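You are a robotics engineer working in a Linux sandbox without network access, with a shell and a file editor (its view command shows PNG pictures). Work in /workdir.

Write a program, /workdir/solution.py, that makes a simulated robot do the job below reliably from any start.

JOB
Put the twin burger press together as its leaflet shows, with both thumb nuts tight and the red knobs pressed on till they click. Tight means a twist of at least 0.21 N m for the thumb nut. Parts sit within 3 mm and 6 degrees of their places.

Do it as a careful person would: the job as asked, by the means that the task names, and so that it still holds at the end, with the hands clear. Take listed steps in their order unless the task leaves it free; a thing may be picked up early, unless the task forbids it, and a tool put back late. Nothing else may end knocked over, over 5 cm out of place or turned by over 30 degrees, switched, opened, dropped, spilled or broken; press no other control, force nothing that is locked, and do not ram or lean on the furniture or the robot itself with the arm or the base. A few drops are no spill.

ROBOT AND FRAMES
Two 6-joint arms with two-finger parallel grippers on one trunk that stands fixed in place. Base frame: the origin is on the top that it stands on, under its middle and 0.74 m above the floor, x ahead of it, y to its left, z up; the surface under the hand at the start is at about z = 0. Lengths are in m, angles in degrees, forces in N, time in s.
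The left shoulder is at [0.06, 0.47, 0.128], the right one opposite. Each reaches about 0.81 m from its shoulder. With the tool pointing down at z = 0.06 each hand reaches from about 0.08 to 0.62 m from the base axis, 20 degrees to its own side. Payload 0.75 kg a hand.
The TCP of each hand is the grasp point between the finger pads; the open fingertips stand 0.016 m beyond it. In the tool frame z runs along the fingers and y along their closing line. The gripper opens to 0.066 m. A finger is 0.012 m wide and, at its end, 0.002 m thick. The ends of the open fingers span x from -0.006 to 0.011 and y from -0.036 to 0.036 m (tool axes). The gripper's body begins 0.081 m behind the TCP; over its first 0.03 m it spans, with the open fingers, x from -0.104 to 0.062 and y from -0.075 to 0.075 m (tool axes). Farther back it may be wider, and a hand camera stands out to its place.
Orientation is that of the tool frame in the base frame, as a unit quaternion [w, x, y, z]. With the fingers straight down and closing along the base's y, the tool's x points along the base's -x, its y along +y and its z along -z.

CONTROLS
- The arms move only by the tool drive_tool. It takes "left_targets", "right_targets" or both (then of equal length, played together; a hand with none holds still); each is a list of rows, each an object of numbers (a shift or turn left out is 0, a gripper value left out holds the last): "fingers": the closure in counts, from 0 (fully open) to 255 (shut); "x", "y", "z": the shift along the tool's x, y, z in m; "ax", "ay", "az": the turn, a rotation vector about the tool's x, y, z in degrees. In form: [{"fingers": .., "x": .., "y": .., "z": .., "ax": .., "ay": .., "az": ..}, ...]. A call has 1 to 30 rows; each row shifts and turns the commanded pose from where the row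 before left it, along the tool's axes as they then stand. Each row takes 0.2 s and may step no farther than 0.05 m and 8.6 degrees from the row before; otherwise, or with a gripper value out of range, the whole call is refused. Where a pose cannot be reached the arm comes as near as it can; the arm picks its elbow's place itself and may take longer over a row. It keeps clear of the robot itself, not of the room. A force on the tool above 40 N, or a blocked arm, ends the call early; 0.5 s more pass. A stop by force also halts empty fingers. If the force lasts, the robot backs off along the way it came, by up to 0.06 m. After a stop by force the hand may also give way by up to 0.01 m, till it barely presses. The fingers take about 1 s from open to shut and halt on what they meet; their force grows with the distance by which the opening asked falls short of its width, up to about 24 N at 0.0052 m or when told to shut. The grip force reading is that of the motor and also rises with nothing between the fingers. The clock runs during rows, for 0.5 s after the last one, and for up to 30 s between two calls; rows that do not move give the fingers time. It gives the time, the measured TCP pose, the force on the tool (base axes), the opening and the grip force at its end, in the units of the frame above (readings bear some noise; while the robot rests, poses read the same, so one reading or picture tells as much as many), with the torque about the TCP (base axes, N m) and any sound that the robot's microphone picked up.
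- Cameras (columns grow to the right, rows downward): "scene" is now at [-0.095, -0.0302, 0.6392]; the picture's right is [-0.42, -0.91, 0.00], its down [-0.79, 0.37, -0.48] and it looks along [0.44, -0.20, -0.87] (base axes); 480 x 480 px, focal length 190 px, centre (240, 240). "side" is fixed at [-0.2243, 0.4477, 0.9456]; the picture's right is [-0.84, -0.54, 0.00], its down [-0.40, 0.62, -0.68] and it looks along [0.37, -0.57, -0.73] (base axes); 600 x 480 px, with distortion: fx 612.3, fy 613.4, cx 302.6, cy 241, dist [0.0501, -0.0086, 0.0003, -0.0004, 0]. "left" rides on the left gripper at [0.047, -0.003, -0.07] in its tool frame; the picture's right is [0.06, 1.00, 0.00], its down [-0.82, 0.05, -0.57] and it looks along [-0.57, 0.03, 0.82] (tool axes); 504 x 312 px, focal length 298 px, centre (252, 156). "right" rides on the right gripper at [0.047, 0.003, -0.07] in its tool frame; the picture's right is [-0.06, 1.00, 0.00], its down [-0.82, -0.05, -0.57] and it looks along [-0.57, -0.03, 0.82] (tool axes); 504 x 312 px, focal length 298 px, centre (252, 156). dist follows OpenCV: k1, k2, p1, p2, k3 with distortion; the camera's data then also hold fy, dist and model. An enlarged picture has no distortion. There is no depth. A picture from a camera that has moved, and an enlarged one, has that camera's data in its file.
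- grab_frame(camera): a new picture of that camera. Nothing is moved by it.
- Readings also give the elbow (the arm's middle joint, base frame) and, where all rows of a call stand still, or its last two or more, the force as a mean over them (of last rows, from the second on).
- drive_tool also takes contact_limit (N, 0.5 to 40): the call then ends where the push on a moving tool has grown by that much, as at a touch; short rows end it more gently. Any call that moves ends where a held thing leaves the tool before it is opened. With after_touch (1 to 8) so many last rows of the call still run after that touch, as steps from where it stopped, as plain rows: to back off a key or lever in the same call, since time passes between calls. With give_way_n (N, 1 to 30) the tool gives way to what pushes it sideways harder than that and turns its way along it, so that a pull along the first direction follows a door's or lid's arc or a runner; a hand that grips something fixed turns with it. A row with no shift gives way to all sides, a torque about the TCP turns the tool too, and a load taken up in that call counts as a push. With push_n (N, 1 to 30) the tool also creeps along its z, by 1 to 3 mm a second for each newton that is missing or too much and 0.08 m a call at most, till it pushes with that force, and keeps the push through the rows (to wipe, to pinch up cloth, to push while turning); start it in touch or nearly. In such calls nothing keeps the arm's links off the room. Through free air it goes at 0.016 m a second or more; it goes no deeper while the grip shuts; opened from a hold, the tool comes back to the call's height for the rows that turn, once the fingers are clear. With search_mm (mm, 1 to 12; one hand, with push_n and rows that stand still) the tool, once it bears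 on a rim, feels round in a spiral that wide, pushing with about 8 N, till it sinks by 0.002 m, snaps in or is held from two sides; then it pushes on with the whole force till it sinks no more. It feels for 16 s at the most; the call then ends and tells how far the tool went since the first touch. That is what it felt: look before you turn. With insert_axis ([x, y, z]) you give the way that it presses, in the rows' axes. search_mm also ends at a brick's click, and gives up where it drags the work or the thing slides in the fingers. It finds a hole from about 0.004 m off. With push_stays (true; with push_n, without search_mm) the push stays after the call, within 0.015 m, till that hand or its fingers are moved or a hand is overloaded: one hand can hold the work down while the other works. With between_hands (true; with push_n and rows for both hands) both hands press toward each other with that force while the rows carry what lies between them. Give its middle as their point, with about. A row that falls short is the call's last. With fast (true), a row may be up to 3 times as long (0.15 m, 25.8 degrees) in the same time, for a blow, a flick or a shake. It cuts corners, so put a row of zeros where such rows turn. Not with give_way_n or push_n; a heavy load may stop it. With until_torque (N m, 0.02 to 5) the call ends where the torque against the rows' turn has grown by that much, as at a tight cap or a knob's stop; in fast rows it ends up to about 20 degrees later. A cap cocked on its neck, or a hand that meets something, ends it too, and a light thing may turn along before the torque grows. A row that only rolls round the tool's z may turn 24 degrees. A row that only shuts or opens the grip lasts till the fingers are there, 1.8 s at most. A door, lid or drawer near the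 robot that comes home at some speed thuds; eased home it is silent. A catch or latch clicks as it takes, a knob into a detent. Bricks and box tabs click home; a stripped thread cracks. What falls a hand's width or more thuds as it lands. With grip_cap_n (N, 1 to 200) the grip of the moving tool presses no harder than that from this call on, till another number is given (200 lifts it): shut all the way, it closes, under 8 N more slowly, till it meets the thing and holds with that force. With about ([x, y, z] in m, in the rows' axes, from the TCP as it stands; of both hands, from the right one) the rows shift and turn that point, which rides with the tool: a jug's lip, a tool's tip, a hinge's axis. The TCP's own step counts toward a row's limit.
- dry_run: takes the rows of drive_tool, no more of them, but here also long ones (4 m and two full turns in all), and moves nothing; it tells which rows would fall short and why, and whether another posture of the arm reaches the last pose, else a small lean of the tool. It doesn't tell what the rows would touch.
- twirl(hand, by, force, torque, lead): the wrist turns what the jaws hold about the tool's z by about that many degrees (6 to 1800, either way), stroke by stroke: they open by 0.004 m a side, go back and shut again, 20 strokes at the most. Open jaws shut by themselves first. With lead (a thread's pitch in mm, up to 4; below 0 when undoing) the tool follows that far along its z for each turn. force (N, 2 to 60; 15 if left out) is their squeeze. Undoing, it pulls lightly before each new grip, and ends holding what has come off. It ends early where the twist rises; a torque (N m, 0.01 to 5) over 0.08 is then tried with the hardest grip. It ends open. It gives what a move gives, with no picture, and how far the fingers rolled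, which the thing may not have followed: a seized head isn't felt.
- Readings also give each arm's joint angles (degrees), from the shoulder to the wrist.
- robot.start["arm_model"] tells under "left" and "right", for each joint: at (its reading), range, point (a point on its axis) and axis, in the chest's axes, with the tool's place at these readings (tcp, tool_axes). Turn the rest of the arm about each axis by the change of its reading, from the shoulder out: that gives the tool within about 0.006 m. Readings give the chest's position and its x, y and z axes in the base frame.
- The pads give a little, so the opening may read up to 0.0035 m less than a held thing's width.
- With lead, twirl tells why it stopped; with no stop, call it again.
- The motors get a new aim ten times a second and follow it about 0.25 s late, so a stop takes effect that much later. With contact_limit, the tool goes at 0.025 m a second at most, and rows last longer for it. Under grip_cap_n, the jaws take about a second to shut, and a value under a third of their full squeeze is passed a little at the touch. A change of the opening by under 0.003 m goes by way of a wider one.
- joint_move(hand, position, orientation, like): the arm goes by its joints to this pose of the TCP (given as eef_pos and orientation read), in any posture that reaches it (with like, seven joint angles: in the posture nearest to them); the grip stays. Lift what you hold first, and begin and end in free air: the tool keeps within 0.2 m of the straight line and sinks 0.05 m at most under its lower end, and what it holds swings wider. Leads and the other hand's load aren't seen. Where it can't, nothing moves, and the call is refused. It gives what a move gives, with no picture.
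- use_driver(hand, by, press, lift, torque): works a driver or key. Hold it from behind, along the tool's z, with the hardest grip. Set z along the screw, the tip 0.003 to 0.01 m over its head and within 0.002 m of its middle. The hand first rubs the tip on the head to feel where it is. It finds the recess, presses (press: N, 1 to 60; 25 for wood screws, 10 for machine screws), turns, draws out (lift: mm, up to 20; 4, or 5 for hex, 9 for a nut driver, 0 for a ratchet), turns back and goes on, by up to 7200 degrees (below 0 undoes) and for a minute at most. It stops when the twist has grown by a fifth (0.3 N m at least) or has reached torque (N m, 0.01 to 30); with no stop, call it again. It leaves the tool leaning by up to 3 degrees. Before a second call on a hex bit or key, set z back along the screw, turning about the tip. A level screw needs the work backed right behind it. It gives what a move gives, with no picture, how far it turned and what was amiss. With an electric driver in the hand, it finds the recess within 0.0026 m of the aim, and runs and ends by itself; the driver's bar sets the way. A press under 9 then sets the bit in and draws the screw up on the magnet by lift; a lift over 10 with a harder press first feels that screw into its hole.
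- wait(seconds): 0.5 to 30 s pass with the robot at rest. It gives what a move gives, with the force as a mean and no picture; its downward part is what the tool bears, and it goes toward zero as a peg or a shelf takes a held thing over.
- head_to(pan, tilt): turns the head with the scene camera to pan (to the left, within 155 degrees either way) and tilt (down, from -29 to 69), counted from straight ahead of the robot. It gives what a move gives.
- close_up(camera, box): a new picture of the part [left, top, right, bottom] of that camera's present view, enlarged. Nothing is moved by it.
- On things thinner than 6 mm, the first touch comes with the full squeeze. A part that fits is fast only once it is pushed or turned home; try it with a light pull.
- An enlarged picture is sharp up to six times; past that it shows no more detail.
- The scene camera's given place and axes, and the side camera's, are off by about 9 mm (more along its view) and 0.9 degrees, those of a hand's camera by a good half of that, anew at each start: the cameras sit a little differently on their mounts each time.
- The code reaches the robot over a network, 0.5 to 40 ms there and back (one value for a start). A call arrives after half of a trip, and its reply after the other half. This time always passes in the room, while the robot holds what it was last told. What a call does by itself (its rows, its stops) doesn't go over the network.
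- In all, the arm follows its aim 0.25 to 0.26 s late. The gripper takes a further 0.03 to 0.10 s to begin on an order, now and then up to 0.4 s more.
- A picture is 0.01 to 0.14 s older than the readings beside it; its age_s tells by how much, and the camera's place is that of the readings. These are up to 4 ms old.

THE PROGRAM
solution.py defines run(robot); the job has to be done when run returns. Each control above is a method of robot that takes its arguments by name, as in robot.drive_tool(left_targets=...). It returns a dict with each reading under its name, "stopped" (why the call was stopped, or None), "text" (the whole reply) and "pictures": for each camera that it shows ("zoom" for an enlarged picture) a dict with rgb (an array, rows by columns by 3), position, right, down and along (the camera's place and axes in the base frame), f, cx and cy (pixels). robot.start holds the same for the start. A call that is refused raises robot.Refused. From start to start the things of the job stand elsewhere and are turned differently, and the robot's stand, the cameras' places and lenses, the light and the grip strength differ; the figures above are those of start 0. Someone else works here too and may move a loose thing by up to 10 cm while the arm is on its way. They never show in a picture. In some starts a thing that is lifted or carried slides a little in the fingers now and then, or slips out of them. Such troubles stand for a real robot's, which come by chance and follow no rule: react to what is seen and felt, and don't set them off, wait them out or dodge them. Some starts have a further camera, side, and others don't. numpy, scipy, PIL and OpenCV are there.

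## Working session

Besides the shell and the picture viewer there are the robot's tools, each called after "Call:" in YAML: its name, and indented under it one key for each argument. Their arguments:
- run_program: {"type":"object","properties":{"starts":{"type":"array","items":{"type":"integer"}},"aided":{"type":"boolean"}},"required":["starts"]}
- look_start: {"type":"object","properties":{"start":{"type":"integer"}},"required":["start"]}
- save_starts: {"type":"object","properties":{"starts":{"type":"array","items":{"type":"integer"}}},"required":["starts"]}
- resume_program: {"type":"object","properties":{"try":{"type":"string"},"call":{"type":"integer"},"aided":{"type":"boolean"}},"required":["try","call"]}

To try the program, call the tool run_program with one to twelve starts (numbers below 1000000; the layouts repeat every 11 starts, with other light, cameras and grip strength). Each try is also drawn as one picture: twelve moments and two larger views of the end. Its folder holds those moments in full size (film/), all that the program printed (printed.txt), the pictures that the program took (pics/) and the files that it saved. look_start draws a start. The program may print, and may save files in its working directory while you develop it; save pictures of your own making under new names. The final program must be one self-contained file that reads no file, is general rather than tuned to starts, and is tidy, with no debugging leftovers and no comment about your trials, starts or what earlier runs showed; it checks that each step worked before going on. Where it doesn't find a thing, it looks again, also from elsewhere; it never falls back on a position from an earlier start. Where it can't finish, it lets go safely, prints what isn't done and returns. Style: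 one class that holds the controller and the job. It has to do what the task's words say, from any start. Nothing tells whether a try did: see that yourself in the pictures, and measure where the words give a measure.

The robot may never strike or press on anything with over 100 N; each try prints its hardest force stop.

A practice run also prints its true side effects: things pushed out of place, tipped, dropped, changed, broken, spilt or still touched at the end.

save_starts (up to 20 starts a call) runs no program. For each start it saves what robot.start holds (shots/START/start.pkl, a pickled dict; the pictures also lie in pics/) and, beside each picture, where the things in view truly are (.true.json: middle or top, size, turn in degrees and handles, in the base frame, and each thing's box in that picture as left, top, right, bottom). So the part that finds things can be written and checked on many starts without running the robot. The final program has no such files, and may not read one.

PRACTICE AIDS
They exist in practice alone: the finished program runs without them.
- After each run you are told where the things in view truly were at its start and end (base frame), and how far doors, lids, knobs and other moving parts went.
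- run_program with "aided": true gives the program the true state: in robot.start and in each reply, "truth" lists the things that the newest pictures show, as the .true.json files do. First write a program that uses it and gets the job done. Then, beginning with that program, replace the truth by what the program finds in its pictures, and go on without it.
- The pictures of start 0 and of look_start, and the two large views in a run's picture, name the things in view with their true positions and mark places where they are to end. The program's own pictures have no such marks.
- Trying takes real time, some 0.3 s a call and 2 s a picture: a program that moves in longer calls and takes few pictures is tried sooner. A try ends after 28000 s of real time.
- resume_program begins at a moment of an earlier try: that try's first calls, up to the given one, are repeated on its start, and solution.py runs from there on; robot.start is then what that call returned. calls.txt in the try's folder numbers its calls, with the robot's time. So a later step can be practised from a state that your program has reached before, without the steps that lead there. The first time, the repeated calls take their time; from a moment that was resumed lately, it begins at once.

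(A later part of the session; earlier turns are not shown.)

```bash
cd /workdir && cat src/c_find.py src/d_move.py
```

```text
    # ---- finding things on the table ----

    def table_view(self, pictures):
        """Pictures from one viewpoint laid onto the map, and how much each cell shows of each colour."""
        colours, covered = np.ones(GRID.shape, np.float32), np.zeros(GRID.shape[:2], bool)
        for picture in sorted(pictures, key=lambda picture: picture.focal):
            camera = self.camera(picture)[0]
            pixels = self.project(picture, camera, GRID)
            inside = sample(self.open_view(picture), pixels) == 2
            colours[inside] = sample(cv2.GaussianBlur(picture.rgb, (0, 0), 0.8), pixels)[inside]
            covered |= inside
        r, g, b = np.log(colours + 6).transpose(2, 0, 1)
        tones = np.stack([r - g, g - b, g])
        wooden = covered & WORK_AREA & (g > 4)
        if wooden.any():
            wooden &= abs(r - b - np.percentile((r - b)[wooden], 80, method="lower")) < 0.22
            tones -= np.median(tones[:, wooden], 1)[:, None, None]
        warmth, yellow, light = tones
        warmth = np.where(colours[..., 0] > 248, np.maximum(warmth, 0.55 * yellow), warmth)
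        hue, grey = warmth - 0.55 * yellow, -1.27 * warmth - 2.34 * yellow

        def ramp(values, low, high):
            return (np.clip((values - low) / (high - low), 0, 1) * covered).astype(np.float32)

        plain = ramp(abs(hue), 0.3, 0.15)
        return SimpleNamespace(
            eye=camera[:3, 3], covered=covered, light=light, red=ramp(hue, 0.3, 0.6), green=ramp(-hue, 0.08, 0.18),
            pale=plain * ramp(grey, 0.2, 0.65) * ramp(light, -0.6, -0.4), dark=plain * ramp(light, -0.45, -0.65),
            wood=plain * ramp(abs(grey), 0.65, 0.4) * ramp(light, -1.1, -0.8))

    @staticmethod
    def sightings(view, kind):
        """Poses at which the view shows a face of this kind with table around it, the likeliest first."""
        colour, height, size = FACES[kind]
        growth = view.eye[2] / (view.eye[2] - height * MM)
        span = np.arange(-(half := int((np.max(size) + 20) * MM * growth / CELL)), half + 1) * CELL / growth / MM
        x, y = np.meshgrid(span, span, indexing="ij")
        best, yaws, table = np.zeros((3, *view.covered.shape), np.float32)
        for yaw in np.arange(0, np.pi, 4 * DEG) if np.ndim(size) else [0]:
            if np.ndim(size):
                along, across = x * np.cos(yaw) + y * np.sin(yaw), y * np.cos(yaw) - x * np.sin(yaw)
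                gap = np.maximum(abs(along) - size[0], abs(across) - size[1])
            else:
                gap = abs(np.hypot(x, y) - size) - 3 if kind == "ring" else np.hypot(x, y) - size
            face, margin = ((cells / cells.sum()).astype(np.float32) for cells in (gap < -1.2, abs(gap - 7) < 4))
            score = cv2.filter2D(getattr(view, colour), -1, face - margin, borderType=cv2.BORDER_CONSTANT)
            better = score > best
            best[better], yaws[better] = score[better], yaw
            table[better] = cv2.filter2D(view.wood, -1, margin)[better]
        peaks = (best == cv2.dilate(best, np.ones((21, 21)))) & (table > 0.3) & WORK_AREA
        peaks &= best > (0.25 if kind in ("ring", "base") else 0.42)
        peaks &= cv2.blur(np.float32(view.covered), (int(1.2 * half),) * 2) > 0.9
        if kind in ("disc", "plunger"):
            detail = cv2.blur(abs(cv2.Laplacian(cv2.GaussianBlur(view.light, (0, 0), 1), -1)), (20, 20))
            peaks &= (detail > 0.006) == (kind == "plunger")
        peaks = sorted(map(tuple, np.argwhere(peaks)), key=lambda peak: -best[peak])[:6]
        return [pose((view.eye + (GRID[peak] - view.eye) / growth) * [1, 1, 0], yaws[peak] * EZ) for peak in peaks]

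    def missing(self):
        return [thing for thing in [self.base] + self.parts if thing.pose is None]

    def find(self, pictures):
        """Seeks the missing things anywhere on the table in these pictures; True if none is left."""
        view, sightings = self.table_view(pictures), {}
        for thing in self.missing():
            if thing.kind not in sightings:
                sightings[thing.kind] = self.sightings(view, thing.kind)
            while thing.pose is None and sightings[thing.kind]:
                frame = sightings[thing.kind].pop(0)
                if thing.last_seen is not None and frame[:3, 0] @ thing.last_seen[:3, 0] < 0:
                    frame = frame @ pose(turn=np.pi * EZ)
                cell = tuple(((frame[:3, 3] - GRID[0, 0]) / CELL)[:2].astype(int))
                foreign = thing.last_seen is not None and self.clutter is not None and self.clutter[cell]
                if foreign or self.distance_to_things(frame[:3, 3] + 5 * MM * EZ) < 10 * MM:
                    continue
                for shift in (0, 15, -15, 30, -30, 45, -45) if thing.kind == "bridge" else (0,):
                    self.put(thing, None, frame @ pose(shift * MM * EX), LYING)
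                    if self.fit(pictures, thing, 8 * MM, CERTAIN[thing.kind]):
                        break
                    thing.pose = None
        return not self.missing()

    def unexplained(self, pictures, part):
        """How much each cell of the map shows a blot of a part's colour and size that no known thing explains."""
        view, colour = self.table_view(pictures), FACES[part.kind][0]
        shade = getattr(view, colour) * (self.distance_to_wall(GRID) > 0.025) * WORK_AREA
        for thing in self.known():
            if thing is not part and (colour == FACES[thing.kind][0] or (colour == "pale" and thing is self.base)):
                shade[self.covered_by(thing, view.eye, 4 * MM)] = 0
        size = part.shape.tubes[0, 1] / CELL
        return cv2.GaussianBlur(shade, (0, 0), 0.45 * size) - cv2.GaussianBlur(shade, (0, 0), 1.4 * size), view.eye

    def blots(self, pictures, part):
        """The spots at which a part may have come to rest, the likeliest first. On the press a ring shows no blot."""
        score, eye = self.unexplained(pictures, part)
        peaks = (score == cv2.dilate(score, np.ones((25, 25)))) & (score > 0.2) & WORK_AREA
        spots = []
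        if part.kind == "ring" and self.base.pose is not None:
            spots = apply(self.where(self.base), [[x * MM, 0, 0.033] for x in POSTS + SEATS])
            spots = [spot for spot in spots if np.linalg.norm((spot - part.last_seen[:3, 3])[:2]) < 0.07]
        for cell in GRID[peaks][np.argsort(-score[peaks])]:
            ray = cell + np.arange(0.2, 0.01, -0.002)[:, None] * (eye - cell) / eye[2]
            borne = self.distance_to_things(ray - 0.014 * EZ) < 0.003
            if self.distance_to_room(ray).min() > 0.005:
                spots.append(ray[borne.argmax() if borne.any() else -1])
        return spots

    @staticmethod
    def behind(image, eye, points):
        """What an image on the map shows in the cells that these points hide from the eye."""
        shadows = eye + (points - eye) * eye[2] / (eye[2] - points[..., 2:])
        cells = np.moveaxis((shadows - GRID[0, 0])[..., :2], -1, 0) / CELL
        return ndimage.map_coordinates(image, cells, order=0, mode="nearest")

    def covered_by(self, thing, eye, margin):
        """The cells of the map that a thing hides from this eye."""
        frame = self.where(thing)
        cells = np.linalg.norm(GRID - frame[:3, 3], axis=-1) < 0.25
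        cells[cells] = self.blocked(thing.shape, apply(inverse(frame), GRID[cells]), apply(inverse(frame), eye), margin)
        return cells

    def table_unchanged(self):
        """Forgets the things in whose place the head now sees bare table; True if there is none.

        The rings mirror the table and are left to the hand camera.
        """
        view = self.table_view(self.head_pictures(1, 1))
        gone = [thing for thing in self.known() if thing.carrier is None and thing.kind != "ring"
                and (view.wood - getattr(view, FACES[thing.kind][0]))[self.covered_by(thing, view.eye, 0)].mean() > 0.6]
        for thing in gone:
            self.forget(thing)
        return not gone

    def zoom(self, camera, picture, pixels, margin):
        """An enlarged picture round these pixels, with a margin given in pixels."""
        middle, half = (pixels.max(0) + pixels.min(0)) / 2, np.ptp(pixels, axis=0) / 2 + margin
        half = picture.size / 2 * np.clip((2 * half / picture.size).max(), 0.25, 1)
        middle = np.clip(middle, half, picture.size - half)
        reply = self.call("close_up", camera=camera, box=np.r_[middle - half, middle + half].tolist())
        return self.develop(reply["pictures"]["zoom"], camera == "right")

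    def head_pictures(self, rows=2, columns=3):
        """The work area seen from the head, in enlarged tiles."""
        xs, ys = np.linspace(-0.05, 0.6, rows + 1), np.linspace(-0.66, 0.22, columns + 1)
        tiles = [list(itertools.product(xs[i:i + 2], ys[j:j + 2], [0])) for i, j in np.ndindex(rows, columns)]
        overview = self.first_survey[0]
        camera = self.camera(overview)[0]
        return [self.zoom("scene", overview, self.project(overview, camera, tile), 3) for tile in tiles]

    def hand_pictures(self, *things):
        """A picture from the hand, and enlarged ones of those of the things that are small in it."""
        moved = abs(self.posture() - self.seen_from)
        self.covariance[JOINTS, JOINTS] += np.diag((0.004 * moved + 0.002 * moved[:3].max() + 0.03 * DEG) ** 2)
        self.seen_from = self.posture()
        pictures = [self.develop(self.call("grab_frame", camera="right")["pictures"]["right"], True)]
        for thing in things:
            pixels = self.outline(pictures[0], thing, self.open_view(pictures[0])).pixels
            if len(pixels) and (np.ptp(pixels, axis=0) < 0.6 * pictures[0].size).all():
                pictures.append(self.zoom("right", pictures[0], pixels, 20))
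        return pictures

    def map_room(self, margin=0.):
        """From the survey: the wall beside the table, and the distance to whatever else stands on it."""
        view = self.table_view(self.first_survey)
        x, y, rows = GRID[..., 0], GRID[..., 1], abs(MAP_X - 0.4) < 0.22
        steps = ndimage.gaussian_filter(view.wood, (8, 2), order=(0, 1)) * (abs(SHOULDER[1] - y - 0.15) < 0.1)
        slope, table_edge = stats.theilslopes(MAP_Y[steps[rows].argmax(1)], MAP_X[rows], method="joint")[:2]
        self.wall = pose((table_edge - 0.015 + margin) * EY, slope * EZ)
        if self.clutter is None:
            self.clutter = view.covered & (view.wood < 0.3) & (x > 0.08) & (self.distance_to_wall(GRID) > 0.035)
            self.clutter &= np.hypot(x - SHOULDER[0], y - SHOULDER[1]) > 0.17
        for thing in self.known():
            if thing.carrier is None:
                self.clutter &= ~self.covered_by(thing, view.eye, 10 * MM)
        clutter = ndimage.binary_opening(self.clutter, iterations=3)
        clutter = ndimage.binary_fill_holes(np.pad(clutter, ((0, 1), (0, 0)), constant_values=True))[:-1]
        patches, _ = ndimage.label(clutter)
        leaflets = clutter & (np.bincount(patches.ravel())[patches] * CELL ** 2 > 0.008) & (x > 0.42)
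        ceiling = np.where(leaflets, 0.012 + 2.1 * CELL * np.cumsum(leaflets, 0), 1)[::4, ::4]
        floor, filled, layers = GRID[::4, ::4], clutter[::4, ::4], []
        for height in np.arange(0, 0.36, VOXEL):
            filled = filled & self.behind(clutter, view.eye, floor + height * EZ)
            layers.append(filled & (height < np.minimum(ceiling, 0.275)))
        self.room = (ndimage.distance_transform_edt(~np.dstack(layers)) - 0.5) * VOXEL

    # ---- keeping clear ----

    def distance_to_things(self, points, ignore=()):
        nearest = np.ones(np.shape(points)[:-1])
        for thing in self.known():
            if thing.carrier == "hand" or any(thing is other for other in ignore):
                continue
            x, y, z = np.moveaxis(apply(inverse(self.where(thing)), points), -1, 0)
            gaps = [(np.hypot(x - middle, y) - radius, abs(z - (low + high) / 2) - (high - low) / 2)
                    for middle, radius, _, low, high in thing.shape.tubes]
            if thing.shape.slab is not None:
                half_x, half_y, height = thing.shape.slab
                gaps.append((np.maximum(abs(x) - half_x, abs(y) - half_y), abs(z - height / 2) - height / 2))
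            for side, up in gaps:
                nearest = np.minimum(nearest, np.hypot(np.maximum(side, 0), np.maximum(up, 0))
                                     + np.minimum(np.maximum(side, up), 0))
        return nearest

    def distance_to_wall(self, points):
        return apply(inverse(self.wall), points)[..., 1]

    def distance_to_room(self, points):
        nearest = self.distance_to_wall(points)
        if self.room is not None:
            cells = np.moveaxis((points - GRID[0, 0]) / VOXEL, -1, 0)
            nearest = np.minimum(nearest, ndimage.map_coordinates(self.room, cells, order=1, mode="nearest"))
        for x, y, radius, height in COLUMNS:
            side = np.hypot(points[..., 0] - x, points[..., 1] - y) - radius
            nearest = np.minimum(nearest, np.maximum(side, points[..., 2] - height))
        return nearest

    @staticmethod
    def envelope(opening, load):
        """Balls that enclose the hand and its load, and the room that is comfortable for each."""
        balls = [(FINGER_BALLS * MM + [0, opening / 2, 0, 0]) * [1, side, 1, 1] for side in (1, -1)] + [HAND_BALLS * MM]
        comfort = [0.008 if z > -5 else 0.014 for z in FINGER_BALLS[:, 2]] * 2 + [0.022] * len(HAND_BALLS)
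        if load is not None:
            balls.append(np.pad(apply(load.pose, load.shape.hull), ((0, 0), (0, 1))))
            comfort += [0.02] * len(load.shape.hull)
        return np.vstack(balls), comfort

    def clearance(self, postures, opening, ignore=(), load=None):
        """The room that the arm has in each of a stack of postures, as a share of what is comfortable."""
        frames, (balls, comfort) = chain(postures), self.envelope(opening, load)
        points = apply(frames[6], balls[:, :3])
        gaps = np.minimum(self.distance_to_things(points, ignore), self.distance_to_room(points)) - balls[:, 3]
        floor = np.where(balls[:, 3] > 0.005, points[..., 2] - balls[:, 3], 1)
        back = (self.distance_to_wall(apply(frames[1], ELBOW_BALLS[:, :3])) - ELBOW_BALLS[:, 3]).min(-1)
        bounds = np.minimum(postures - LIMITS[0], LIMITS[1] - postures).min(-1) / (3 * DEG)
        return np.minimum.reduce([(np.minimum(gaps, floor) / comfort).min(-1), back / 0.012, bounds])

    def choose(self, tools, costs, opening, retreat, ignore=(), load=None, leeway=6 * MM):
        """The cheapest of these tool poses that the arm has room for, also when backed off by the retreats.

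        A pose that the robot refuses makes those like it dearer.
        """
        tools = np.array(tools)
        ways = np.repeat(tools[:, None], 4, 1)
        ways[..., :3, 3] += np.linspace(0, 1, 4)[:, None] * np.reshape(retreat, (-1, 1, 3))
        room = self.clearance(solve_arm(ways), opening, ignore, load).min(1)
        costs = np.where(room > -0.15, costs + 12 * (1 - room.clip(None, 1)) ** 2, np.inf)
        marks = tools[:, :3] @ np.array([[0, 0, -0.2, 1], [0.025, 0, -0.1, 1]]).T
        for _ in range(min(30, np.isfinite(costs).sum())):
            index = costs.argmin()
            if self.reachable(ways[index, [3, 0]], leeway):
                return tools[index]
            costs += 2 * np.exp(-((marks - marks[index]) ** 2).sum((1, 2)) / 0.04 ** 2)
            costs[index] = np.inf
        return None

    def reachable(self, tools, leeway):
        """Whether the robot's own guard lets the arm into these poses, and by the leeway beyond the last."""
        beyond = [pose(leeway * (side - EZ / 2)) @ tools[-1] for side in (EX, EY, -EX, -EY)]
        here, postures = self.posture(), solve_arm(np.array([*tools, *beyond])) - self.errors[JOINTS]
        way = chain(np.vstack([np.linspace(here, postures[0], 5)[1:], postures[1:]]))[-1]
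        return "fall short" not in self.call("dry_run", right_targets=self.rows(self.aim, way))["text"]

    # ---- moving ----

    @staticmethod
    def rows(start, tools):
        steps = inverse(np.concatenate([[start], tools[:-1]])) @ tools
        return [dict(zip(("x", "y", "z", "ax", "ay", "az"), np.r_[step[:3, 3], turn_of(step) / DEG].tolist()))
                for step in steps]

    def drive(self, rows, **options):
        """Plays rows on the right arm; a call that is cut short is a setback."""
        reply = self.call("drive_tool", right_targets=rows, **options)
        if reply["stopped"] or "out of reach" in reply["text"] or options:
            self.restart_aim()
        if reply["stopped"]:
            raise RuntimeError(f"the arm stopped: {reply['stopped']}")

    def restart_aim(self):
        self.aim, self.sense, self.lag = self.tool_reading(), np.zeros(6), np.zeros(6)

    def follow(self, postures):
        """Leads the joints through these true postures, each ahead by its friction."""
        postures, aims = np.array(postures) - self.errors[JOINTS], [self.aim]
        for step, posture in zip(np.diff(postures, axis=0, prepend=[self.posture()]), postures):
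            self.sense = np.where(abs(step) > 0.02 * DEG, np.sign(step), self.sense)
            aim = chain(posture + self.lag + FRICTION * self.sense)[-1]
            change = inverse(aims[-1]) @ aim
            count = max(np.linalg.norm(change[:3, 3]) / 0.048, np.linalg.norm(turn_of(change)) / (8.4 * DEG))
            aims.extend(blend(aims[-1], aim, int(count) + 1))
        rows, self.aim = self.rows(self.aim, np.array(aims[1:])) + [STILL] * 2, aims[-1]
        for first in range(0, len(rows), 30):
            self.drive(rows[first:first + 30])
        self.lag = np.clip(solve_arm(self.aim) - self.posture() - FRICTION * self.sense, -3 * DEG, 3 * DEG)
        if abs(self.posture() - postures[-1]).max() > 7 * DEG:
            self.restart_aim()
            raise RuntimeError("the arm did not get where it was sent")

    def relax(self):
        """Stops leading the joints, so that the tool stays where it is even when it is shaken."""
        self.sense = np.zeros(6)
        self.follow([self.posture() + self.errors[JOINTS]])

    def slide(self, tool, step=0.008):
        """Moves the tool straight to a pose, easing in and out."""
        here = self.where("hand")
        change = inverse(here) @ tool
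        count = int(max(np.linalg.norm(change[:3, 3]) / step, np.linalg.norm(turn_of(change)) / (4 * DEG))) + 1
        self.follow(solve_arm(blend(here, tool, 2 * count)[[*range(0, 2 * count, 2), -1]]))

    def lift_to(self, tool):
        """Slides to a pose, and again if the tool stays well below it."""
        for _ in range(3):
            self.slide(tool)
            if (tool - self.where("hand"))[2, 3] < 5 * MM:
                break

    def rise(self, height):
        self.lift_to(pose(height * EZ) @ self.where("hand"))

    def back_off(self, height=0.):
        """Lifts the fingertips to this height, and on till the hand and its load are clear of all things."""
        hand, (balls, _) = self.where("hand"), self.envelope(self.opening(), self.held())
        lifts = np.arange(0.01, 0.15, 0.005)
        points = apply(hand, balls[:, :3]) + lifts[:, None, None] * EZ
        close = (self.distance_to_things(points) - balls[:, 3]).min(1) < 0.02
        self.rise(max(lifts[close].max(initial=lifts[0]), height - apply(hand, PINCH)[2]))

    def pressing(self):
        return self.reading.get("right_mean force", self.reading["right_contact_force"])[2] > TOUCH

    def creep(self, tool, step, up=EZ):
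        """Lowers the tool to a pose in short steps, aiming afresh at each, till it is there or bears on something.

        Returns the way that is left.
        """
        gap = (self.where("hand") - tool)[:3, 3] @ up
        for _ in range(int(gap / step) + 5):
            if gap < 0.7 * MM:
                break
            stride = min(gap, step)
            self.slide(pose((gap - stride) * up) @ tool, 0.0025)
            before, gap = gap, (self.where("hand") - tool)[:3, 3] @ up
            if self.pressing() and before - gap < 0.5 * stride:
                break
        return gap

    def way_to(self, tool):
        """The postures of the shortest way to a pose that clears everything, and the least room on that way."""
        ends = np.array([self.where("hand"), tool])
        outward = unit((ends[:, :3, 3] - SHOULDER) * [1, 1, 0])
        ways, radial = [], (0, 0.08, -0.08)
        for rise, off_wall, *shifts in itertools.product((0, 0.03, 0.06, 0.1, 0.15), (0, 0.06), radial, radial):
            vias = ends.copy()
            vias[:, :3, 3] += outward * np.array(shifts)[:, None] + off_wall * EY
            vias[:, 2, 3] = np.maximum(ends[:, 2, 3], ends[:, 2, 3].mean() + rise if rise else 0)
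            ways.append(solve_arm(np.array([ends[0], *vias, ends[1]])))
        ways = np.array(ways)
        legs = np.linspace(ways[:, :-1], ways[:, 1:], 12, axis=2)
        room = self.clearance(legs, self.opening(), load=self.held()).clip(None, 1.5)
        lengths = np.linalg.norm(np.diff(chain(legs)[-1][..., :3, 3], axis=2), axis=-1).sum(2)
        lengths += 0.05 * abs(np.diff(ways[..., 5]))
        crowding = np.maximum(1.5 - room, 0) ** 2 + 30 * np.maximum(0.4 - room, 0) + 200 * np.maximum(-room, 0)
        best = (lengths * (1 + 6 * crowding.mean(2))).sum(1).argmin()
        return ways[best], room[best].min() - min(room[best, 0, 0], 0)

    def travel(self, tool, least_room=-np.inf):
        """Moves to a pose with whatever the hand holds, unless the way has too little room; tells whether it did."""
        way, room = self.way_to(tool)
        if room < least_room:
            return False
        spans = np.maximum(np.linalg.norm(np.diff(chain(way)[-1][:, :3, 3], axis=0), axis=1) / 0.028,
                           abs(np.diff(way, axis=0)).max(1) / (7 * DEG)) + 1e-6
        marks = np.r_[0, np.cumsum(spans)]
        shares = np.linspace(0, 1, int(marks[-1] * 1.3) + 4)[1:]
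        shares = marks[-1] * (shares - 0.1 * np.sin(2 * np.pi * shares))
        self.follow(np.column_stack([np.interp(shares, marks, joint) for joint in way.T]))
        return True

    def trim(self, tool, local, tolerance, lever=0.):
        """Brings the tool's point local over where this pose has it, with the joints that have least friction.

        With a lever, the turn about the upright counts as much as it shifts a point that far out.
        """
        light = [0, 4, 5] if lever else [0, 4]
        for _ in range(7):
            here, slopes = self.hand()
            point = apply(here, local)
            miss = np.r_[(apply(tool, local) - point)[:2], lever * turn_of(tool @ inverse(here))[2]]
            if np.linalg.norm(miss) < tolerance:
                break
            shifts = slopes[:3, light] + np.cross(slopes[3:, light].T, point).T
            effects, change = np.vstack([shifts[:2], lever * slopes[5, light]]), np.zeros(6)
            change[light] = 0.8 * np.linalg.lstsq(effects, miss, rcond=1e-2)[0]
            change[abs(change) < 0.035 * DEG] = 0
            self.follow([self.posture() + self.errors[JOINTS] + change])

    def roll(self, angle, **options):
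        """Turns the wrist alone; gives the twist that then holds against it, or None if that stopped it."""
        count = int(abs(angle) / (23 * DEG)) + 1
        self.aim, self.sense[5] = self.aim @ pose(turn=angle * EZ), np.sign(angle)
        rows = [{"az": angle / DEG / count}] * count + [STILL] * 2
        if self.call("drive_tool", right_targets=rows, **options)["stopped"]:
            return self.restart_aim()
        return -np.sign(angle) * self.tool_reading()[:3, 2] @ self.reading["right_ft_torque"]

    def grip(self, opening):
        self.drive([{"fingers": int(np.clip(255 * (1 - opening / OPEN), 0, 255))}, STILL])

    def opening(self):
        return self.reading["right_grip_width"]
```

```bash
cd /workdir && sed -n 1,330p src/e_job.py
```

```text
    # ---- looking round ----

    def clear_left_arm(self):
        left = self.tool_reading("left")
        if left[1, 3] < 0.4:
            aside = pose([0.3 - left[0, 3], 0.47 - left[1, 3], max(0.26 - left[2, 3], 0)]) @ left
            self.call("drive_tool", left_targets=self.rows(left, blend(left, aside, 24)))

    def park(self):
        """Takes the hand up and aside. The robot's aim is set anew there, as rows only ever tell changes."""
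        self.travel(pointing([0.34, -0.44, 0.27], 0))
        if abs(self.lag).max() > 2 * DEG:
            self.restart_aim()
            place, turn, joints = (list(self.reading["right_" + name])
                                   for name in ("eef_pos", "orientation", "joint angles"))
            self.call("joint_move", hand="right", position=place, orientation=turn, like=joints)

    def viewpoint(self, spot, distance, turn=0., lean=0.):
        """A clear pose, near this turn and lean, from which the hand camera sees the spot between the fingers."""
        options = list(itertools.product(np.arange(-180, 180, 20) * DEG, np.arange(-30, 31, 10) * DEG, (0, 0.05)))
        yaw = heading(spot - SHOULDER) + turn
        tools = [pointing(spot, yaw + round_by, tip, [0.025 - 0.3 * (distance + more), 0, distance + more])
                 for round_by, tip, more in options]
        costs = np.array([abs(round_by) + 3 * abs(tip - lean) + 10 * more for round_by, tip, more in options])
        return self.choose(tools, costs, OPEN, [0, 0, -0.01], load=self.held())

    def look_at(self, spot, distance, turn=0., lean=0.):
        """Takes the hand camera to a viewpoint; False if there is none."""
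        tool = self.viewpoint(spot, distance, turn, lean)
        return tool is not None and self.travel(tool, least_room=0.2)

    def views(self):
        """Pictures of the table: from the head, then from the hand as it passes over it."""
        yield self.head_pictures()
        hints = [thing.last_seen[:3, 3] * [1, 1, 0] for thing in self.missing() if thing.last_seen is not None]
        spots = [np.array([x, y, 0]) for y in (-0.52, -0.28, -0.04) for x in (0.2, 0.42)] + [np.array([0.06, -0.24, 0])]
        for turn, spot in itertools.product((0, np.pi / 2), hints + spots):
            if self.look_at(spot, 0.24, turn):
                yield self.hand_pictures()

    def examine(self, part, spot):
        """Looks at a spot from several sides and fits a round part to what lies there, whichever way up."""
        points = spot + 2 * MM * (np.indices((45, 45, 45)).reshape(3, -1).T - 22)
        points, pictures = points[points[:, 2] > 0], []
        around = spot + 1.2 * HANDLING[part.kind].height * MM * np.array([EX, EY, -EX, -EY])
        votes = -5 * np.linalg.norm(points - spot, axis=1)
        for turn in np.array([0, 110, -110]) * DEG:
            if self.look_at(spot, 0.13, turn):
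                picture = self.hand_pictures()[0]
                votes += self.behind(*self.unexplained([picture], part), points)
                pictures.append(self.zoom("right", picture, self.project(picture, self.camera(picture)[0], around), 45))
        if pictures and (part.kind == "ring" or votes.max() > 0.2 * len(pictures)):
            middle = part.shape.tubes[0, 3:].mean() * EZ
            frames = [pose(points[votes.argmax()], yaw * EZ) @ pose(turn=tilt * EY) @ pose(-middle)
                      for yaw, tilt in ATTITUDES if tilt < 100 * DEG or part.kind not in ("ring", "disc")]
            share, frame = self.try_poses(pictures, part, frames, FALLEN)
            if share > 0.68 and self.could_rest(part, frame):
                self.lay(part, frame)
                self.rule_out_empty_ring([picture], part)

    def could_rest(self, part, frame):
        """Whether something would bear a part in this pose, and neither the room nor its twin is there."""
        hull = apply(frame, part.shape.hull)
        twins = [self.where(other) for other in self.known() if other.kind == part.kind and other is not part]
        return (np.minimum(hull[:, 2], self.distance_to_things(hull, [part])).min() < 6 * MM
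                and self.distance_to_room(hull).min() > -6 * MM
                and all(np.linalg.norm((twin - frame)[:3, 3]) > 10 * MM for twin in twins))

    def lay(self, part, frame):
        """Believes a loose part to lie at this pose, or flat on the table if that is nearly the same."""
        if frame[2, 2] > np.cos(25 * DEG) and frame[2, 3] < 5 * MM:
            self.put(part, None, pose(frame[:3, 3] * [1, 1, 0], heading(frame[:3, 0]) * EZ), LYING)
        else:
            self.put(part, None, frame, SLID)

    def search(self):
        """Finds whatever is missing or has been moved.

        What was lost may have fallen over, or onto the press; with a nut or a knob only a close look tells.
        """
        self.park()
        self.table_unchanged()
        views, examined = self.views(), []
        while self.missing() and (pictures := next(views, None)):
            lost = [part for part in self.parts
                    if part.pose is None and part.last_seen is not None and part.kind != "bridge"]
            self.find(pictures)
            for part in lost:
                spots = []
                if part.pose is not None and part.kind in ("nut", "knob"):
                    spots, part.pose = [self.where(part)[:3, 3] + 0.012 * EZ], None
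                for spot in spots + self.blots(pictures, part)[:3] if part.pose is None else []:
                    if part.pose is None and all(np.linalg.norm(spot - other) > 0.012 for other in examined):
                        examined.append(spot)
                        self.examine(part, spot)
        self.map_room()
        if self.base.pose is None:
            raise RuntimeError("the base is nowhere to be seen")

    def survey(self):
        """Gets both arms out of the head's view and finds the parts."""
        self.clear_left_arm()
        self.park()
        self.call("head_to", pan=-30, tilt=54)
        self.first_survey = [self.develop(self.call("grab_frame", camera="scene")["pictures"]["scene"], False)]
        self.first_survey += self.head_pictures()
        self.find(self.first_survey)
        self.map_room(0.025)

    def calibrate(self):
        """Learns the errors of the arm and the hand camera from the fingers and from views of the base."""
        pictures = []
        for opening in 0.024, OPEN:
            self.grip(opening)
            pictures.append(self.zoom("right", self.hand_pictures()[0], np.array([[120, 40], [385, 195]]), 0))
        if not self.fit(pictures, self.fingers, 0.02, 0.45):
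            raise RuntimeError("the hand camera does not show the fingers")
        spot, pictures = self.where(self.base)[:3, 3] + 0.03 * EZ, []
        for turn, lean in (-140, 0), (-70, 15), (0, -15), (0, 20), (70, -10), (140, 0):
            if self.look_at(spot, 0.19, turn * DEG, lean * DEG):
                pictures += self.hand_pictures()
                pictures.append(self.zoom("right", pictures[-1], np.array([[115, 0], [390, 170]]), 0))
        doubt = self.covariance.copy()
        if not self.fit(pictures[::2], self.base, 0.05, 0.6):
            self.forget(self.base)
            raise RuntimeError("the hand camera does not show the base")
        self.covariance += 0.05 * doubt
        self.fit(pictures, self.base, 0.011)
        self.clutter = None
        self.map_room()

    # ---- taking a part and putting it down ----

    @staticmethod
    def gape(part, spare=18):
        return min(OPEN, (HANDLING[part.kind].width + spare) * MM)

    @staticmethod
    def slant(held):
        """The lean that the hand has when a part that it holds in this pose is upright."""
        return np.arctan2(-held[..., 0, 2], -held[..., 2, 2])

    @staticmethod
    def leans_too_far(part, lean, slack):
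        low, high = HANDLING[part.kind].leans
        return (lean / DEG < low - slack) | (lean / DEG > high + slack)

    def overhang(self, part, tool):
        """How far a part reaches back between the fingers of a tool in this pose, from their tips."""
        x, _, z = apply(inverse(tool) @ self.where(part), part.shape.hull).T
        return TIP - z[abs(x) < 0.04].min(initial=TIP)

    def grasp_for(self, part):
        """The best pose in which to take a part: across its axis, and as nearly from its top as may be.

        Where room is short, the pads' edges serve instead of their middles.
        """
        frame = self.where(part)
        radial = heading(frame[:3, 3] - SHOULDER)
        yaws = radial + np.arange(-170, 171, 10) * DEG
        if part.kind == "bridge" or abs(frame[2, 2]) < 0.97:
            yaws = heading(frame[:3, 0 if part.kind == "bridge" else 2]) + np.array([0, np.pi])
        options = np.array(list(itertools.product(yaws, np.arange(-48, 49, 6) * DEG)))
        grips = HANDLING[part.kind].grip, *HIGH_GRIPS * (part.kind == "plunger")
        for (edge, leeway), grip in itertools.product(np.array([[0, 6], [3.5, 5], [4, 1]]) * MM, grips):
            middle = np.maximum(apply(frame, (grip + 5) * MM * EZ), [-1, -1, 0.0075])
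            tools = np.array([pointing(middle + 0.003 * abs(np.sin(lean)) * EZ, yaw, lean, PINCH + [edge, 0, -0.005])
                              for yaw, lean in options])
            slants = self.slant(inverse(tools) @ frame)
            costs = 0.15 * abs(wrap(options[:, 0] - radial)) + 3 * abs(slants) + 2 * self.leans_too_far(part, slants, 1)
            retreats = [-tool[:3, 2] * (self.overhang(part, tool) + 0.055) for tool in tools]
            tool = self.choose(tools, costs, self.gape(part), retreats, [part], leeway=leeway)
            if tool is not None:
                return tool
        raise RuntimeError(f"there is no way to take the {part.kind}")

    def sight(self, part, tool, *doubts):
        """Looks at a part and returns the tool pose, shifted by as much as the part has."""
        before, pinch = self.where(part), apply(tool, PINCH)
        standing = before[2, 2] > 0.999 and before[2, 3] < 3 * MM
        if not self.follow_up(self.hand_pictures(part), part, *doubts, *([LYING] if standing else [SLID, ASKEW])):
            self.forget(part)
            raise RuntimeError(f"the {part.kind} is not where it was")
        change = self.where(part) @ inverse(before)
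        return (change if part.kind == "bridge" else pose(apply(change, pinch) - pinch)) @ tool

    def reach_for(self, part):
        """Brings the open fingers round a part, looking at it on the way."""
        self.grip(OPEN)
        for _ in range(3):
            planned = self.grasp_for(part)
            self.travel(planned @ pose(-(self.overhang(part, planned) + 0.055) * EZ))
            tool = self.sight(part, planned)
            if not self.table_unchanged():
                raise RuntimeError("something has been moved")
            if np.linalg.norm((tool - planned)[:3, 3]) < 0.009:
                break
        overhang = self.overhang(part, tool)
        above = pose(-(overhang + 0.01) * EZ)
        self.slide(tool @ above)
        tool = self.sight(part, tool, NUDGED)
        self.grip(self.gape(part))
        self.creep(tool @ above @ pose(0.005 * EZ), 0.006, -tool[:3, 2])
        self.trim(tool @ above, TIP * EZ, 1 * MM, 0.03 * (part.kind == "bridge"))
        if self.creep(tool, np.clip(overhang / 3, 0.005, 0.01), -tool[:3, 2]) > 2.5 * MM:
            raise RuntimeError(f"the fingers met something at the {part.kind}")

    def close_on(self, part):
        frame, width = self.where(part), HANDLING[part.kind].width
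        self.grip(0)
        if not (PIN_WIDTH if part.kind == "plunger" else width) - 4.2 < self.opening() / MM < width + 1.8:
            self.forget(part)
            raise RuntimeError(f"the fingers missed the {part.kind}")
        self.put(part, "hand", frame, (2, 1, 2, 2))
        part.pose[1, 3] = 0

    def draw_out(self, part):
        """Draws the held part away from the arm's foot, under whose rim it would catch when lifted."""
        outline = apply(self.where(part), part.shape.hull)
        overlap = FOOT_RADIUS * MM - np.linalg.norm((outline - SHOULDER)[:, :2], axis=1).min()
        if overlap > 0:
            outward = heading(outline.mean(0) - SHOULDER)
            ways = [apply(pose(turn=(outward + turn) * EZ), overlap / np.cos(turn) * EX) + 0.005 * EZ
                    for turn in np.array([0, 25, -25, 50, -50]) * DEG]
            tools = np.array([pose(way) @ self.where("hand") for way in ways])
            room = np.minimum(self.clearance(solve_arm(tools), self.opening()),
                              [self.distance_to_things(outline + way).min() / 0.01 for way in ways])
            self.slide(tools[room.clip(None, 1).argmax()], 0.004)

    def take(self, part):
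        self.reach_for(part)
        self.close_on(part)
        self.draw_out(part)
        self.lift_to(self.where("hand") @ pose(-0.03 * EZ))
        self.watch(part)

    def track(self, pictures, part):
        """Measures how the hand holds a part, even if it has slid or swung; tells whether it could."""
        if self.follow_up(pictures, part, STEADY, SLID) or self.follow_up(pictures, part, ASKEW):
            return True
        pivot = self.where("hand") @ pose(PINCH)
        frames = [pose(-drop * EZ) @ pivot @ pose(turn=swing * DEG * EY) @ inverse(pivot) @ self.where(part)
                  for drop in (0, 0.01, 0.02, 0.03, 0.04) for swing in range(-60, 61, 20)]
        share, frame = self.try_poses(pictures, part, frames, ASKEW)
        if share > 0.65:
            self.put(part, "hand", frame, SLID)
        return share > 0.65 and self.follow_up(pictures, part, STEADY)

    def watch(self, part, *others):
        """Makes sure of the held part; gives pictures that show the others too."""
        pictures = self.hand_pictures(part, *others)
        if self.opening() < 3 * MM:
            raise RuntimeError(f"the {part.kind} has slipped out")
        if not self.track(pictures, part):
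            raise RuntimeError(f"the {part.kind} has shifted in the fingers")
        return pictures

    def held_badly(self, part, slack):
        """Whether the part sits in the fingers so that they cannot bring it to its place."""
        grip, tips = HANDLING[part.kind].grip, apply(inverse(part.pose), PINCH)[2] / MM
        misplaced = {"ring": tips < 0.6 * grip, "disc": tips < 0.6 * grip, "plunger": tips > ROD_END - 5}
        return misplaced.get(part.kind) or self.leans_too_far(part, self.slant(part.pose), slack)

    def tool_for(self, part, frame):
        """The tool pose that puts the held part at this pose, turned about its axis as little as may be."""
        spin = heading((inverse(frame) @ self.where(part))[:3, 0])
        if part.kind == "bridge":
            spin = np.pi * np.round(spin / np.pi)
        return frame @ pose(turn=spin * EZ) @ inverse(part.pose)

    def release_for(self, part, frame, rise):
        """The best tool pose in which to set the held part at this pose, coming down from rise above it."""
        spins = np.array([0, np.pi]) if part.kind == "bridge" else np.arange(0, 360, 10) * DEG
        tools = np.array([frame @ pose(turn=spin * EZ) @ inverse(part.pose) for spin in spins])
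        inward = unit((self.where(self.base)[:3, 3] - frame[:3, 3]) * [1, 1, 0]) * (part.kind != "bridge")
        costs = 0.2 * abs(solve_arm(tools)[:, 5]) + 0.6 * tools[:, :3, 0] @ inward
        return self.choose(tools, costs, self.gape(part, 12), rise * EZ)

    def let_go(self, part, carrier):
        frame = self.where(part)
        self.relax()
        self.grip(self.gape(part, HANDLING[part.kind].slack))
        self.put(part, carrier, frame, (1, 1, 1, 1))

    def free_spots(self):
        """The most open places on the table near the hand."""
        spots = np.array([FOOT_PLACE + radius * np.array([np.cos(angle), np.sin(angle), 0]) + 0.01 * EZ
                          for radius in np.arange(0.26, 0.5, 0.025) for angle in np.arange(-10, 96, 5) * DEG])
        free = np.minimum(self.distance_to_things(spots), self.distance_to_room(spots))
        costs = 2 * np.linalg.norm(spots - self.where("hand")[:3, 3], axis=1) - 30 * free.clip(None, 0.08)
        return [(spots[index], costs[index]) for index in np.argsort(costs)[:16]]

    @staticmethod
    def grounded(part, tool):
        """The tool pose, shifted up or down till the held part or the fingertips are on the table."""
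        tips = apply(tool, FINGER[1:3] * MM) - MM * EZ
        return pose(-np.vstack([apply(tool @ part.pose, part.shape.hull), tips])[:, 2].min() * EZ) @ tool

    def set_aside(self, part):
        """Sets the held part down on a free spot, as nearly upright as the hand can bring it."""
        slant = self.slant(part.pose)
        leans = {np.clip(slant, -most, most) for most in np.arange(24, 61, 6) * DEG}
        options = list(itertools.product(self.free_spots(), np.arange(0, 360, 30) * DEG, leans))
        tools = np.array([self.grounded(part, pointing(spot, yaw, lean, PINCH)) for (spot, _), yaw, lean in options])
        costs = np.array([cost + 6 * abs(slant - lean) for (_, cost), _, lean in options])
        turns = abs(solve_arm(tools) - self.posture())[:, 5]
        tool = self.choose(tools, costs + 0.1 * turns, self.gape(part, 12), 0.04 * EZ, load=part)
        if tool is None:
            raise RuntimeError(f"there is no room to set the {part.kind} down")
        self.travel(pose(0.025 * EZ) @ tool)
        self.track(self.hand_pictures(part), part)
        self.creep(self.grounded(part, tool), 0.006)
        frame = self.grounded(part, self.where("hand")) @ part.pose
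        self.let_go(part, None)
        self.back_off()
        self.lay(part, frame)
        if frame[2, 2] < np.cos(12 * DEG):
            self.forget(part)
            self.grip(OPEN)
            self.examine(part, apply(frame, part.shape.tubes[0, 3:].mean() * EZ))

    def take_well(self, part):
        """Takes a part, and sets it down and takes it again till it is held upright and firmly."""
        for _ in range(4):
            if part.pose is None:
                raise RuntimeError(f"the {part.kind} is not where it was set down")
            if part.carrier != "hand":
                self.take(part)
            if not self.held_badly(part, 4):
                return
```

```bash
cd /workdir && sed -n 331,660p src/e_job.py
```

```text
            self.set_aside(part)
        raise RuntimeError(f"the fingers get no good hold of the {part.kind}")

    # ---- putting the press together ----

    def place_of(self, kind, side, height=None):
        """The pose of a part at its place, or over it with its underside at this height in mm."""
        handling = HANDLING[kind]
        height = handling.rest if height is None else height
        return self.where(self.base) @ pose(np.array([handling.pitch * side, 0, height]) * MM)

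    def miss(self, part, frame):
        """How far the part is beside and above this pose, and how much it is tilted against it."""
        local = inverse(frame) @ self.where(part)
        beside = np.hypot(*local[:2, 3]) + (0.088 * abs(local[1, 0]) if part.kind == "bridge" else 0)
        return beside, local[2, 3], np.arccos(min(abs(local[2, 2]), 1))

    def in_place(self, part, side, height=None):
        """Whether the part is at its place, or on its way there and no higher than this."""
        if part.pose is None or self.base.pose is None:
            return False
        beside, above, tilt = self.miss(part, self.place_of(part.kind, side))
        slack = 0 if height is None else height - HANDLING[part.kind].rest
        return beside < 3 * MM and -3 < above / MM < slack + 2 and tilt < 5.5 * DEG

    def on_pin(self, part, side):
        """Whether a nut or a knob has passed over the end of its stud or pin."""
        beside, above, _ = self.miss(part, self.place_of(part.kind, side, HANDLING[part.kind].gates[0]))
        return part.kind in ("nut", "knob") and beside < 6 * MM and -16 * MM < above < -MM

    def mate_of(self, part, side):
        return self.fitted.get((HANDLING[part.kind].mate, side))

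    def line_up(self, part, side):
        """Measures the held part, the base and the part that takes it."""
        mate = self.mate_of(part, side)
        pictures = self.watch(part, *[mate] * (mate is not None))
        if not self.follow_up(pictures, self.base, NUDGED, LYING) and self.samples_in_view(pictures, self.base) > 30:
            self.forget(self.base)
            raise RuntimeError("the base is not where it was")
        if mate is not None and not self.follow_up(pictures, mate, STEADY, SLID) and not self.in_place(mate, side):
            self.put(mate, self.base, self.place_of(mate.kind, side), SEATED)

    def over_place(self, part, side, height, centred=False):
        """The tool pose that holds the part at this height over the part that takes it, or over its place."""
        frame, mate = self.place_of(part.kind, side, height), self.mate_of(part, side)
        if mate is not None and not centred:
            frame[:2, 3] = apply(self.where(mate), HANDLING[mate.kind].height * MM * EZ)[:2]
        return self.tool_for(part, frame)

    def lower_in(self, part, side, offset):
        """Lowers the held part into its place, aiming finely before each narrow fit; False where it catches."""
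        handling = HANDLING[part.kind]
        for gate in handling.gates:
            if self.where(part)[2, 3] > gate * MM:
                tool = pose(offset) @ self.over_place(part, side, gate + 2)
                self.creep(tool, 0.005)
                self.trim(tool, part.pose[:3, 3], 0.55 * MM, 0.06 * (part.kind == "bridge"))
                tool = pose(offset) @ self.over_place(part, side, max(gate - 4, handling.depth))
                if self.creep(tool, 0.003) > 2 * MM:
                    return False
        self.creep(self.over_place(part, side, handling.depth, part.kind == "plunger"), 0.006)
        return True

    def insert(self, part, side):
        """Carries the held part over its place and puts it in; where it catches, lifts it and aims again."""
        handling = HANDLING[part.kind]
        hover = (max(handling.gates[0] + 35, 115) - handling.depth) * MM
        tool = self.release_for(part, self.place_of(part.kind, side, handling.depth), hover)
        if tool is None:
            raise RuntimeError(f"there is no room to put the {part.kind} in")
        self.travel(pose(hover * EZ) @ tool)
        self.line_up(part, side)
        gate = handling.gates[0]
        for offset in 0.7 * MM * np.array([0 * EX, 0 * EX, EX, EY, -EX, -EY]):
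            if self.held_badly(part, 6):
                raise RuntimeError(f"the {part.kind} has shifted in the fingers")
            self.lift_to(self.over_place(part, side, gate + 10))
            self.line_up(part, side)
            if not self.lower_in(part, side, offset) and part.kind == "knob" and self.press_on(search_mm=4):
                return
            self.line_up(part, side)
            if self.in_place(part, side, handling.depth):
                return
            gate = min((gate for gate in handling.gates if gate + 3 > self.where(part)[2, 3] / MM), default=gate)
        raise RuntimeError(f"the {part.kind} does not go in")

    def measure_press(self, *parts):
        """Measures the base by its own edges and those of its parts; gives pictures that show these parts well."""
        for step, part in self.fitted.items():
            if self.in_place(part, step[1]):
                self.put(part, self.base, self.place_of(*step), SEATED)
        pictures = self.hand_pictures(*parts)
        self.follow_up(pictures, self.base, NUDGED, LYING)
        return pictures

    def check_on_press(self, part, side, frame):
        """Measures a part that was left on the press, be it at its place or near this pose."""
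        self.put(part, self.base, self.place_of(part.kind, side), SEATED)
        pictures = self.measure_press(part)
        if not self.follow_up(pictures, part, STEADY, SLID):
            self.guess(pictures, part, self.base, [frame], SLID, 0.65)
        self.rule_out_empty_ring(pictures, part)

    def rule_out_empty_ring(self, pictures, part):
        """Forgets a disc in whose place the base's green shows: the foot of an empty ring has the same outline."""
        if part.kind == "disc" and part.pose is not None:
            view, points = self.table_view(pictures), apply(self.where(part), part.shape.hull * [0.5, 0.5, 1])
            if self.behind(view.green - 0.5 * view.covered, view.eye, points).sum() > 0:
                self.forget(part)

    def reseat(self, ring, side):
        """Sets a ring that rides on the lip of its seat back in, lifting it so little that its filling stays."""
        self.reach_for(ring)
        self.close_on(ring)
        try:
            self.watch(ring)
            self.slide(self.over_place(ring, side, HANDLING["ring"].gates[0] + 2), 0.003)
            self.line_up(ring, side)
            self.lower_in(ring, side, 0 * EX)
        finally:
            self.let_go(ring, self.base)
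        self.put(ring, self.base, self.place_of("ring", side), SEATED)
        self.rise(0.1)

    def mend_rings(self):
        """Looks at the rings from the side, and reseats one that has been pushed up out of its seat."""
        rings = {side: self.fitted["ring", side] for side in (1, -1)}
        for _ in range(3):
            frame = self.where(self.base)
            spot = apply(frame, 0.04 * EZ)
            if self.look_at(spot, 0.13, wrap(heading(frame[:3, 1]) - heading(spot - SHOULDER), np.pi)):
                pictures = self.measure_press(*rings.values())
                for ring in rings.values():
                    self.follow_up(pictures, ring, STEADY, SLID)
            astray = [side for side, ring in rings.items() if not self.in_place(ring, side)]
            if not astray:
                return
            self.reseat(rings[astray[0]], astray[0])

    def stroke_for(self, tool):
        """The widest range of wrist angles through which the hand can turn in this pose."""
        postures = np.tile(solve_arm(tool), (31, 1))
        postures[:, 5] = np.linspace(-150, 150, 31) * DEG
        ranges, count = ndimage.label(self.clearance(postures, OPEN, self.known()) > 0.5)
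        if not count:
            raise RuntimeError("there is no room to turn the nut")
        return postures[ranges == np.bincount(ranges)[1:].argmax() + 1, 5][[0, -1]]

    def grip_nut(self, nut, side):
        """Measures a nut on its stud and takes hold of it right over its axis; gives its way left, in turns."""
        handling, pictures = HANDLING["nut"], self.hand_pictures(nut)
        self.follow_up(pictures, self.base, NUDGED, LYING)
        if not self.follow_up(pictures, nut, (0.3, 1, 0.5, 0), SLID) or not self.on_pin(nut, side):
            raise RuntimeError("the nut is not on its stud")
        height = self.miss(nut, self.place_of("nut", side, 0))[1] / MM
        tool = self.place_of("nut", side, height + handling.grip - 0.5) @ pointing(0, 0, 0, TIP * EZ)
        tool = tool @ pose(turn=heading((inverse(tool) @ self.where("hand"))[:3, 0]) * EZ)
        offset = inverse(tool) @ self.where("hand")
        if offset[2, 3] > 1.5 * MM or np.linalg.norm(turn_of(offset)) > 1.5 * DEG:
            self.lift_to(pose(0.003 * EZ) @ tool)
        self.creep(tool, 0.004)
        self.trim(tool, TIP * EZ, 0.55 * MM)
        self.grip(0)
        if abs(self.opening() / MM - handling.width + 1.2) > 3:
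            raise RuntimeError("the fingers missed the nut")
        return (height - handling.rest) / THREAD

    def snug(self, last):
        """Turns the held nut in ever smaller steps till it is tight (True) or the wrist is at its last angle."""
        twists = [0] * 8
        while self.posture()[5] < last:
            twist = self.roll(np.clip((TWIST - max(twists[-2:])) / 0.013, 3, 20) * DEG)
            twists.append(TWIST if twist is None else twist - DRAG)
            if any(np.mean(twists[-count:]) > TIGHT + JITTER / count for count in (1, 2, 4, 8)):
                return True
        return False

    def tighten(self, nut, side):
        """Runs a nut down its stud stroke by stroke, and tightens it. One that goes stiff early is turned back."""
        first, last = self.stroke_for(self.where("hand"))
        for _ in range(int(14 * 2 * np.pi / (last - first + 0.3))):
            self.roll(first - self.posture()[5])
            free = 2 * np.pi * (self.grip_nut(nut, side) - 1.3)
            if free > 0.5 and self.roll(min(free, last - first), until_torque=TWIST) is None:
                self.roll(first - self.posture()[5])
            tight = free < last - first and self.snug(last)
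            self.grip(self.gape(nut, 12))
            if tight:
                return
        raise RuntimeError("the nut does not come tight")

    def press_on(self, force=25, **options):
        """Presses the held knob down unless it has clicked already; tells whether it has clicked then."""
        if not self.clicked:
            self.call("drive_tool", right_targets=[STILL] * (4 if options else 12), push_n=force, **options)
            self.restart_aim()
        return self.clicked

    def fit_part(self, kind, side, part):
        """Does one step with this part, going on from wherever the part is now."""
        self.clicked = False
        if part.carrier != "hand" and (self.in_place(part, side) or self.on_pin(part, side)):
            self.put(part, self.base, self.where(part), SEATED)
            if kind != "nut" and self.in_place(part, side):
                return
            self.reach_for(part)
            if kind == "knob":
                self.close_on(part)
        else:
            self.take_well(part)
            self.insert(part, side)
        if part.carrier == "hand":
            if kind == "knob" and not self.press_on():
                self.press_on(30)
            self.let_go(part, self.base)
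        if kind == "nut":
            self.tighten(part, side)
        frame = self.where(part)
        self.rise(self.overhang(part, self.where("hand")) + 0.03)
        self.check_on_press(part, side, frame)
        if not self.in_place(part, side):
            raise RuntimeError(f"the {kind} does not sit at its place")

    def free_hand(self, height):
        """Gets the hand clear, if it is empty up to this height, and sets down what it holds."""
        self.drive([STILL] * 4)
        part = self.held()
        if part is not None:
            if self.opening() < 3 * MM or (part.kind == "knob" and self.clicked):
                self.forget(part)
            elif not self.track(self.hand_pictures(part), part):
                self.rise(HANDLING[part.kind].height * MM / 2)
            elif self.in_place(part, 1) or self.in_place(part, -1):
                self.let_go(part, self.base)
        if self.held() is None:
            self.grip(self.opening() + 0.012)
            self.back_off(height)
            self.grip(OPEN)
        else:
            self.back_off()
            if self.base.pose is not None:
                self.set_aside(part)

    def recover(self, kind, side, part):
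        """After a setback: frees the hand, and finds out where everything is."""
        self.free_hand(HANDLING[kind].height * MM + 0.02)
        if part is not None and part.pose is None and self.base.pose is not None:
            self.seek_on_press(part, side)
        self.search()

    def seek_on_press(self, part, side):
        """Looks from two sides whether a part that was lost over its place has come to rest there."""
        handling = HANDLING[part.kind]
        place = self.place_of(part.kind, side)
        if part.last_seen is None or np.linalg.norm((part.last_seen - place)[:2, 3]) > (35 + handling.height) * MM:
            return
        frames = [self.place_of(part.kind, side, height) for height in (handling.rest, handling.depth, *handling.gates)]
        self.put(part, self.base, place, ASKEW)
        views = [self.hand_pictures(part) for turn in (0, np.pi / 2)
                 if self.look_at(place[:3, 3] + handling.height * MM * EZ, 0.09, turn)]
        if any(self.guess(sum(views, []), part, self.base, frames, doubt) for doubt in (SLID, ASKEW)):
            self.rule_out_empty_ring(views[0], part)
        if part.pose is None and part.kind in ("ring", "disc", "plunger"):
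            self.examine(part, self.place_of(part.kind, side, handling.gates[0] + 5)[:3, 3])

    def choose_part(self, kind, side):
        """The nearest loose part of this kind."""
        loose = [part for part in self.known() if part.kind == kind and part.carrier is None]
        if not loose:
            raise RuntimeError(f"no {kind} is to be seen")
        return min(loose, key=lambda part: np.linalg.norm((self.where(part) - self.place_of(kind, side))[:3, 3]))

    def do_step(self, kind, side):
        """Fits one part, with several attempts."""
        part = None
        for attempt in range(9):
            try:
                if attempt:
                    self.recover(kind, side, part)
                shaken = attempt > 0 and kind in ("disc", "plunger")
                if (shaken or (kind, side) in (("plunger", 1), ("bridge", 0))) and attempt < 4 and self.held() is None:
                    self.mend_rings()
                if part is None or part.carrier is None:
                    part = self.choose_part(kind, side)
                self.fit_part(kind, side, part)
                self.fitted[kind, side] = part
                return
            except self.setbacks as setback:
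                print(f"Setback with a {kind}: {setback}.")
        raise RuntimeError(f"the {kind} could not be fitted")

    def get_ready(self):
        for _ in range(3):
            try:
                if self.room is None:
                    self.survey()
                if self.base.pose is None:
                    self.search()
                self.calibrate()
                if self.missing():
                    self.search()
                return
            except self.setbacks as setback:
                print(f"Setback: {setback}.")
        raise RuntimeError("the robot could not find its bearings")

    def withdraw(self):
        """Puts down whatever the hand holds and takes the hand away."""
        try:
            self.free_hand(0.05)
            self.park()
        except self.setbacks as setback:
            print(f"The hand could not withdraw: {setback}.")

    def assemble(self):
        try:
            self.get_ready()
            for kind, side in STEPS:
                self.do_step(kind, side)
        except self.setbacks as setback:
            print(f"Giving up: {setback}.")
        self.withdraw()
        left = [step[0] for step in STEPS if step not in self.fitted or not self.in_place(self.fitted[step], step[1])]
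        print(f"Not fitted: {', '.join(left)}." if left else "The press is put together.")


def run(robot):
    PressAssembler(robot).assemble()
```

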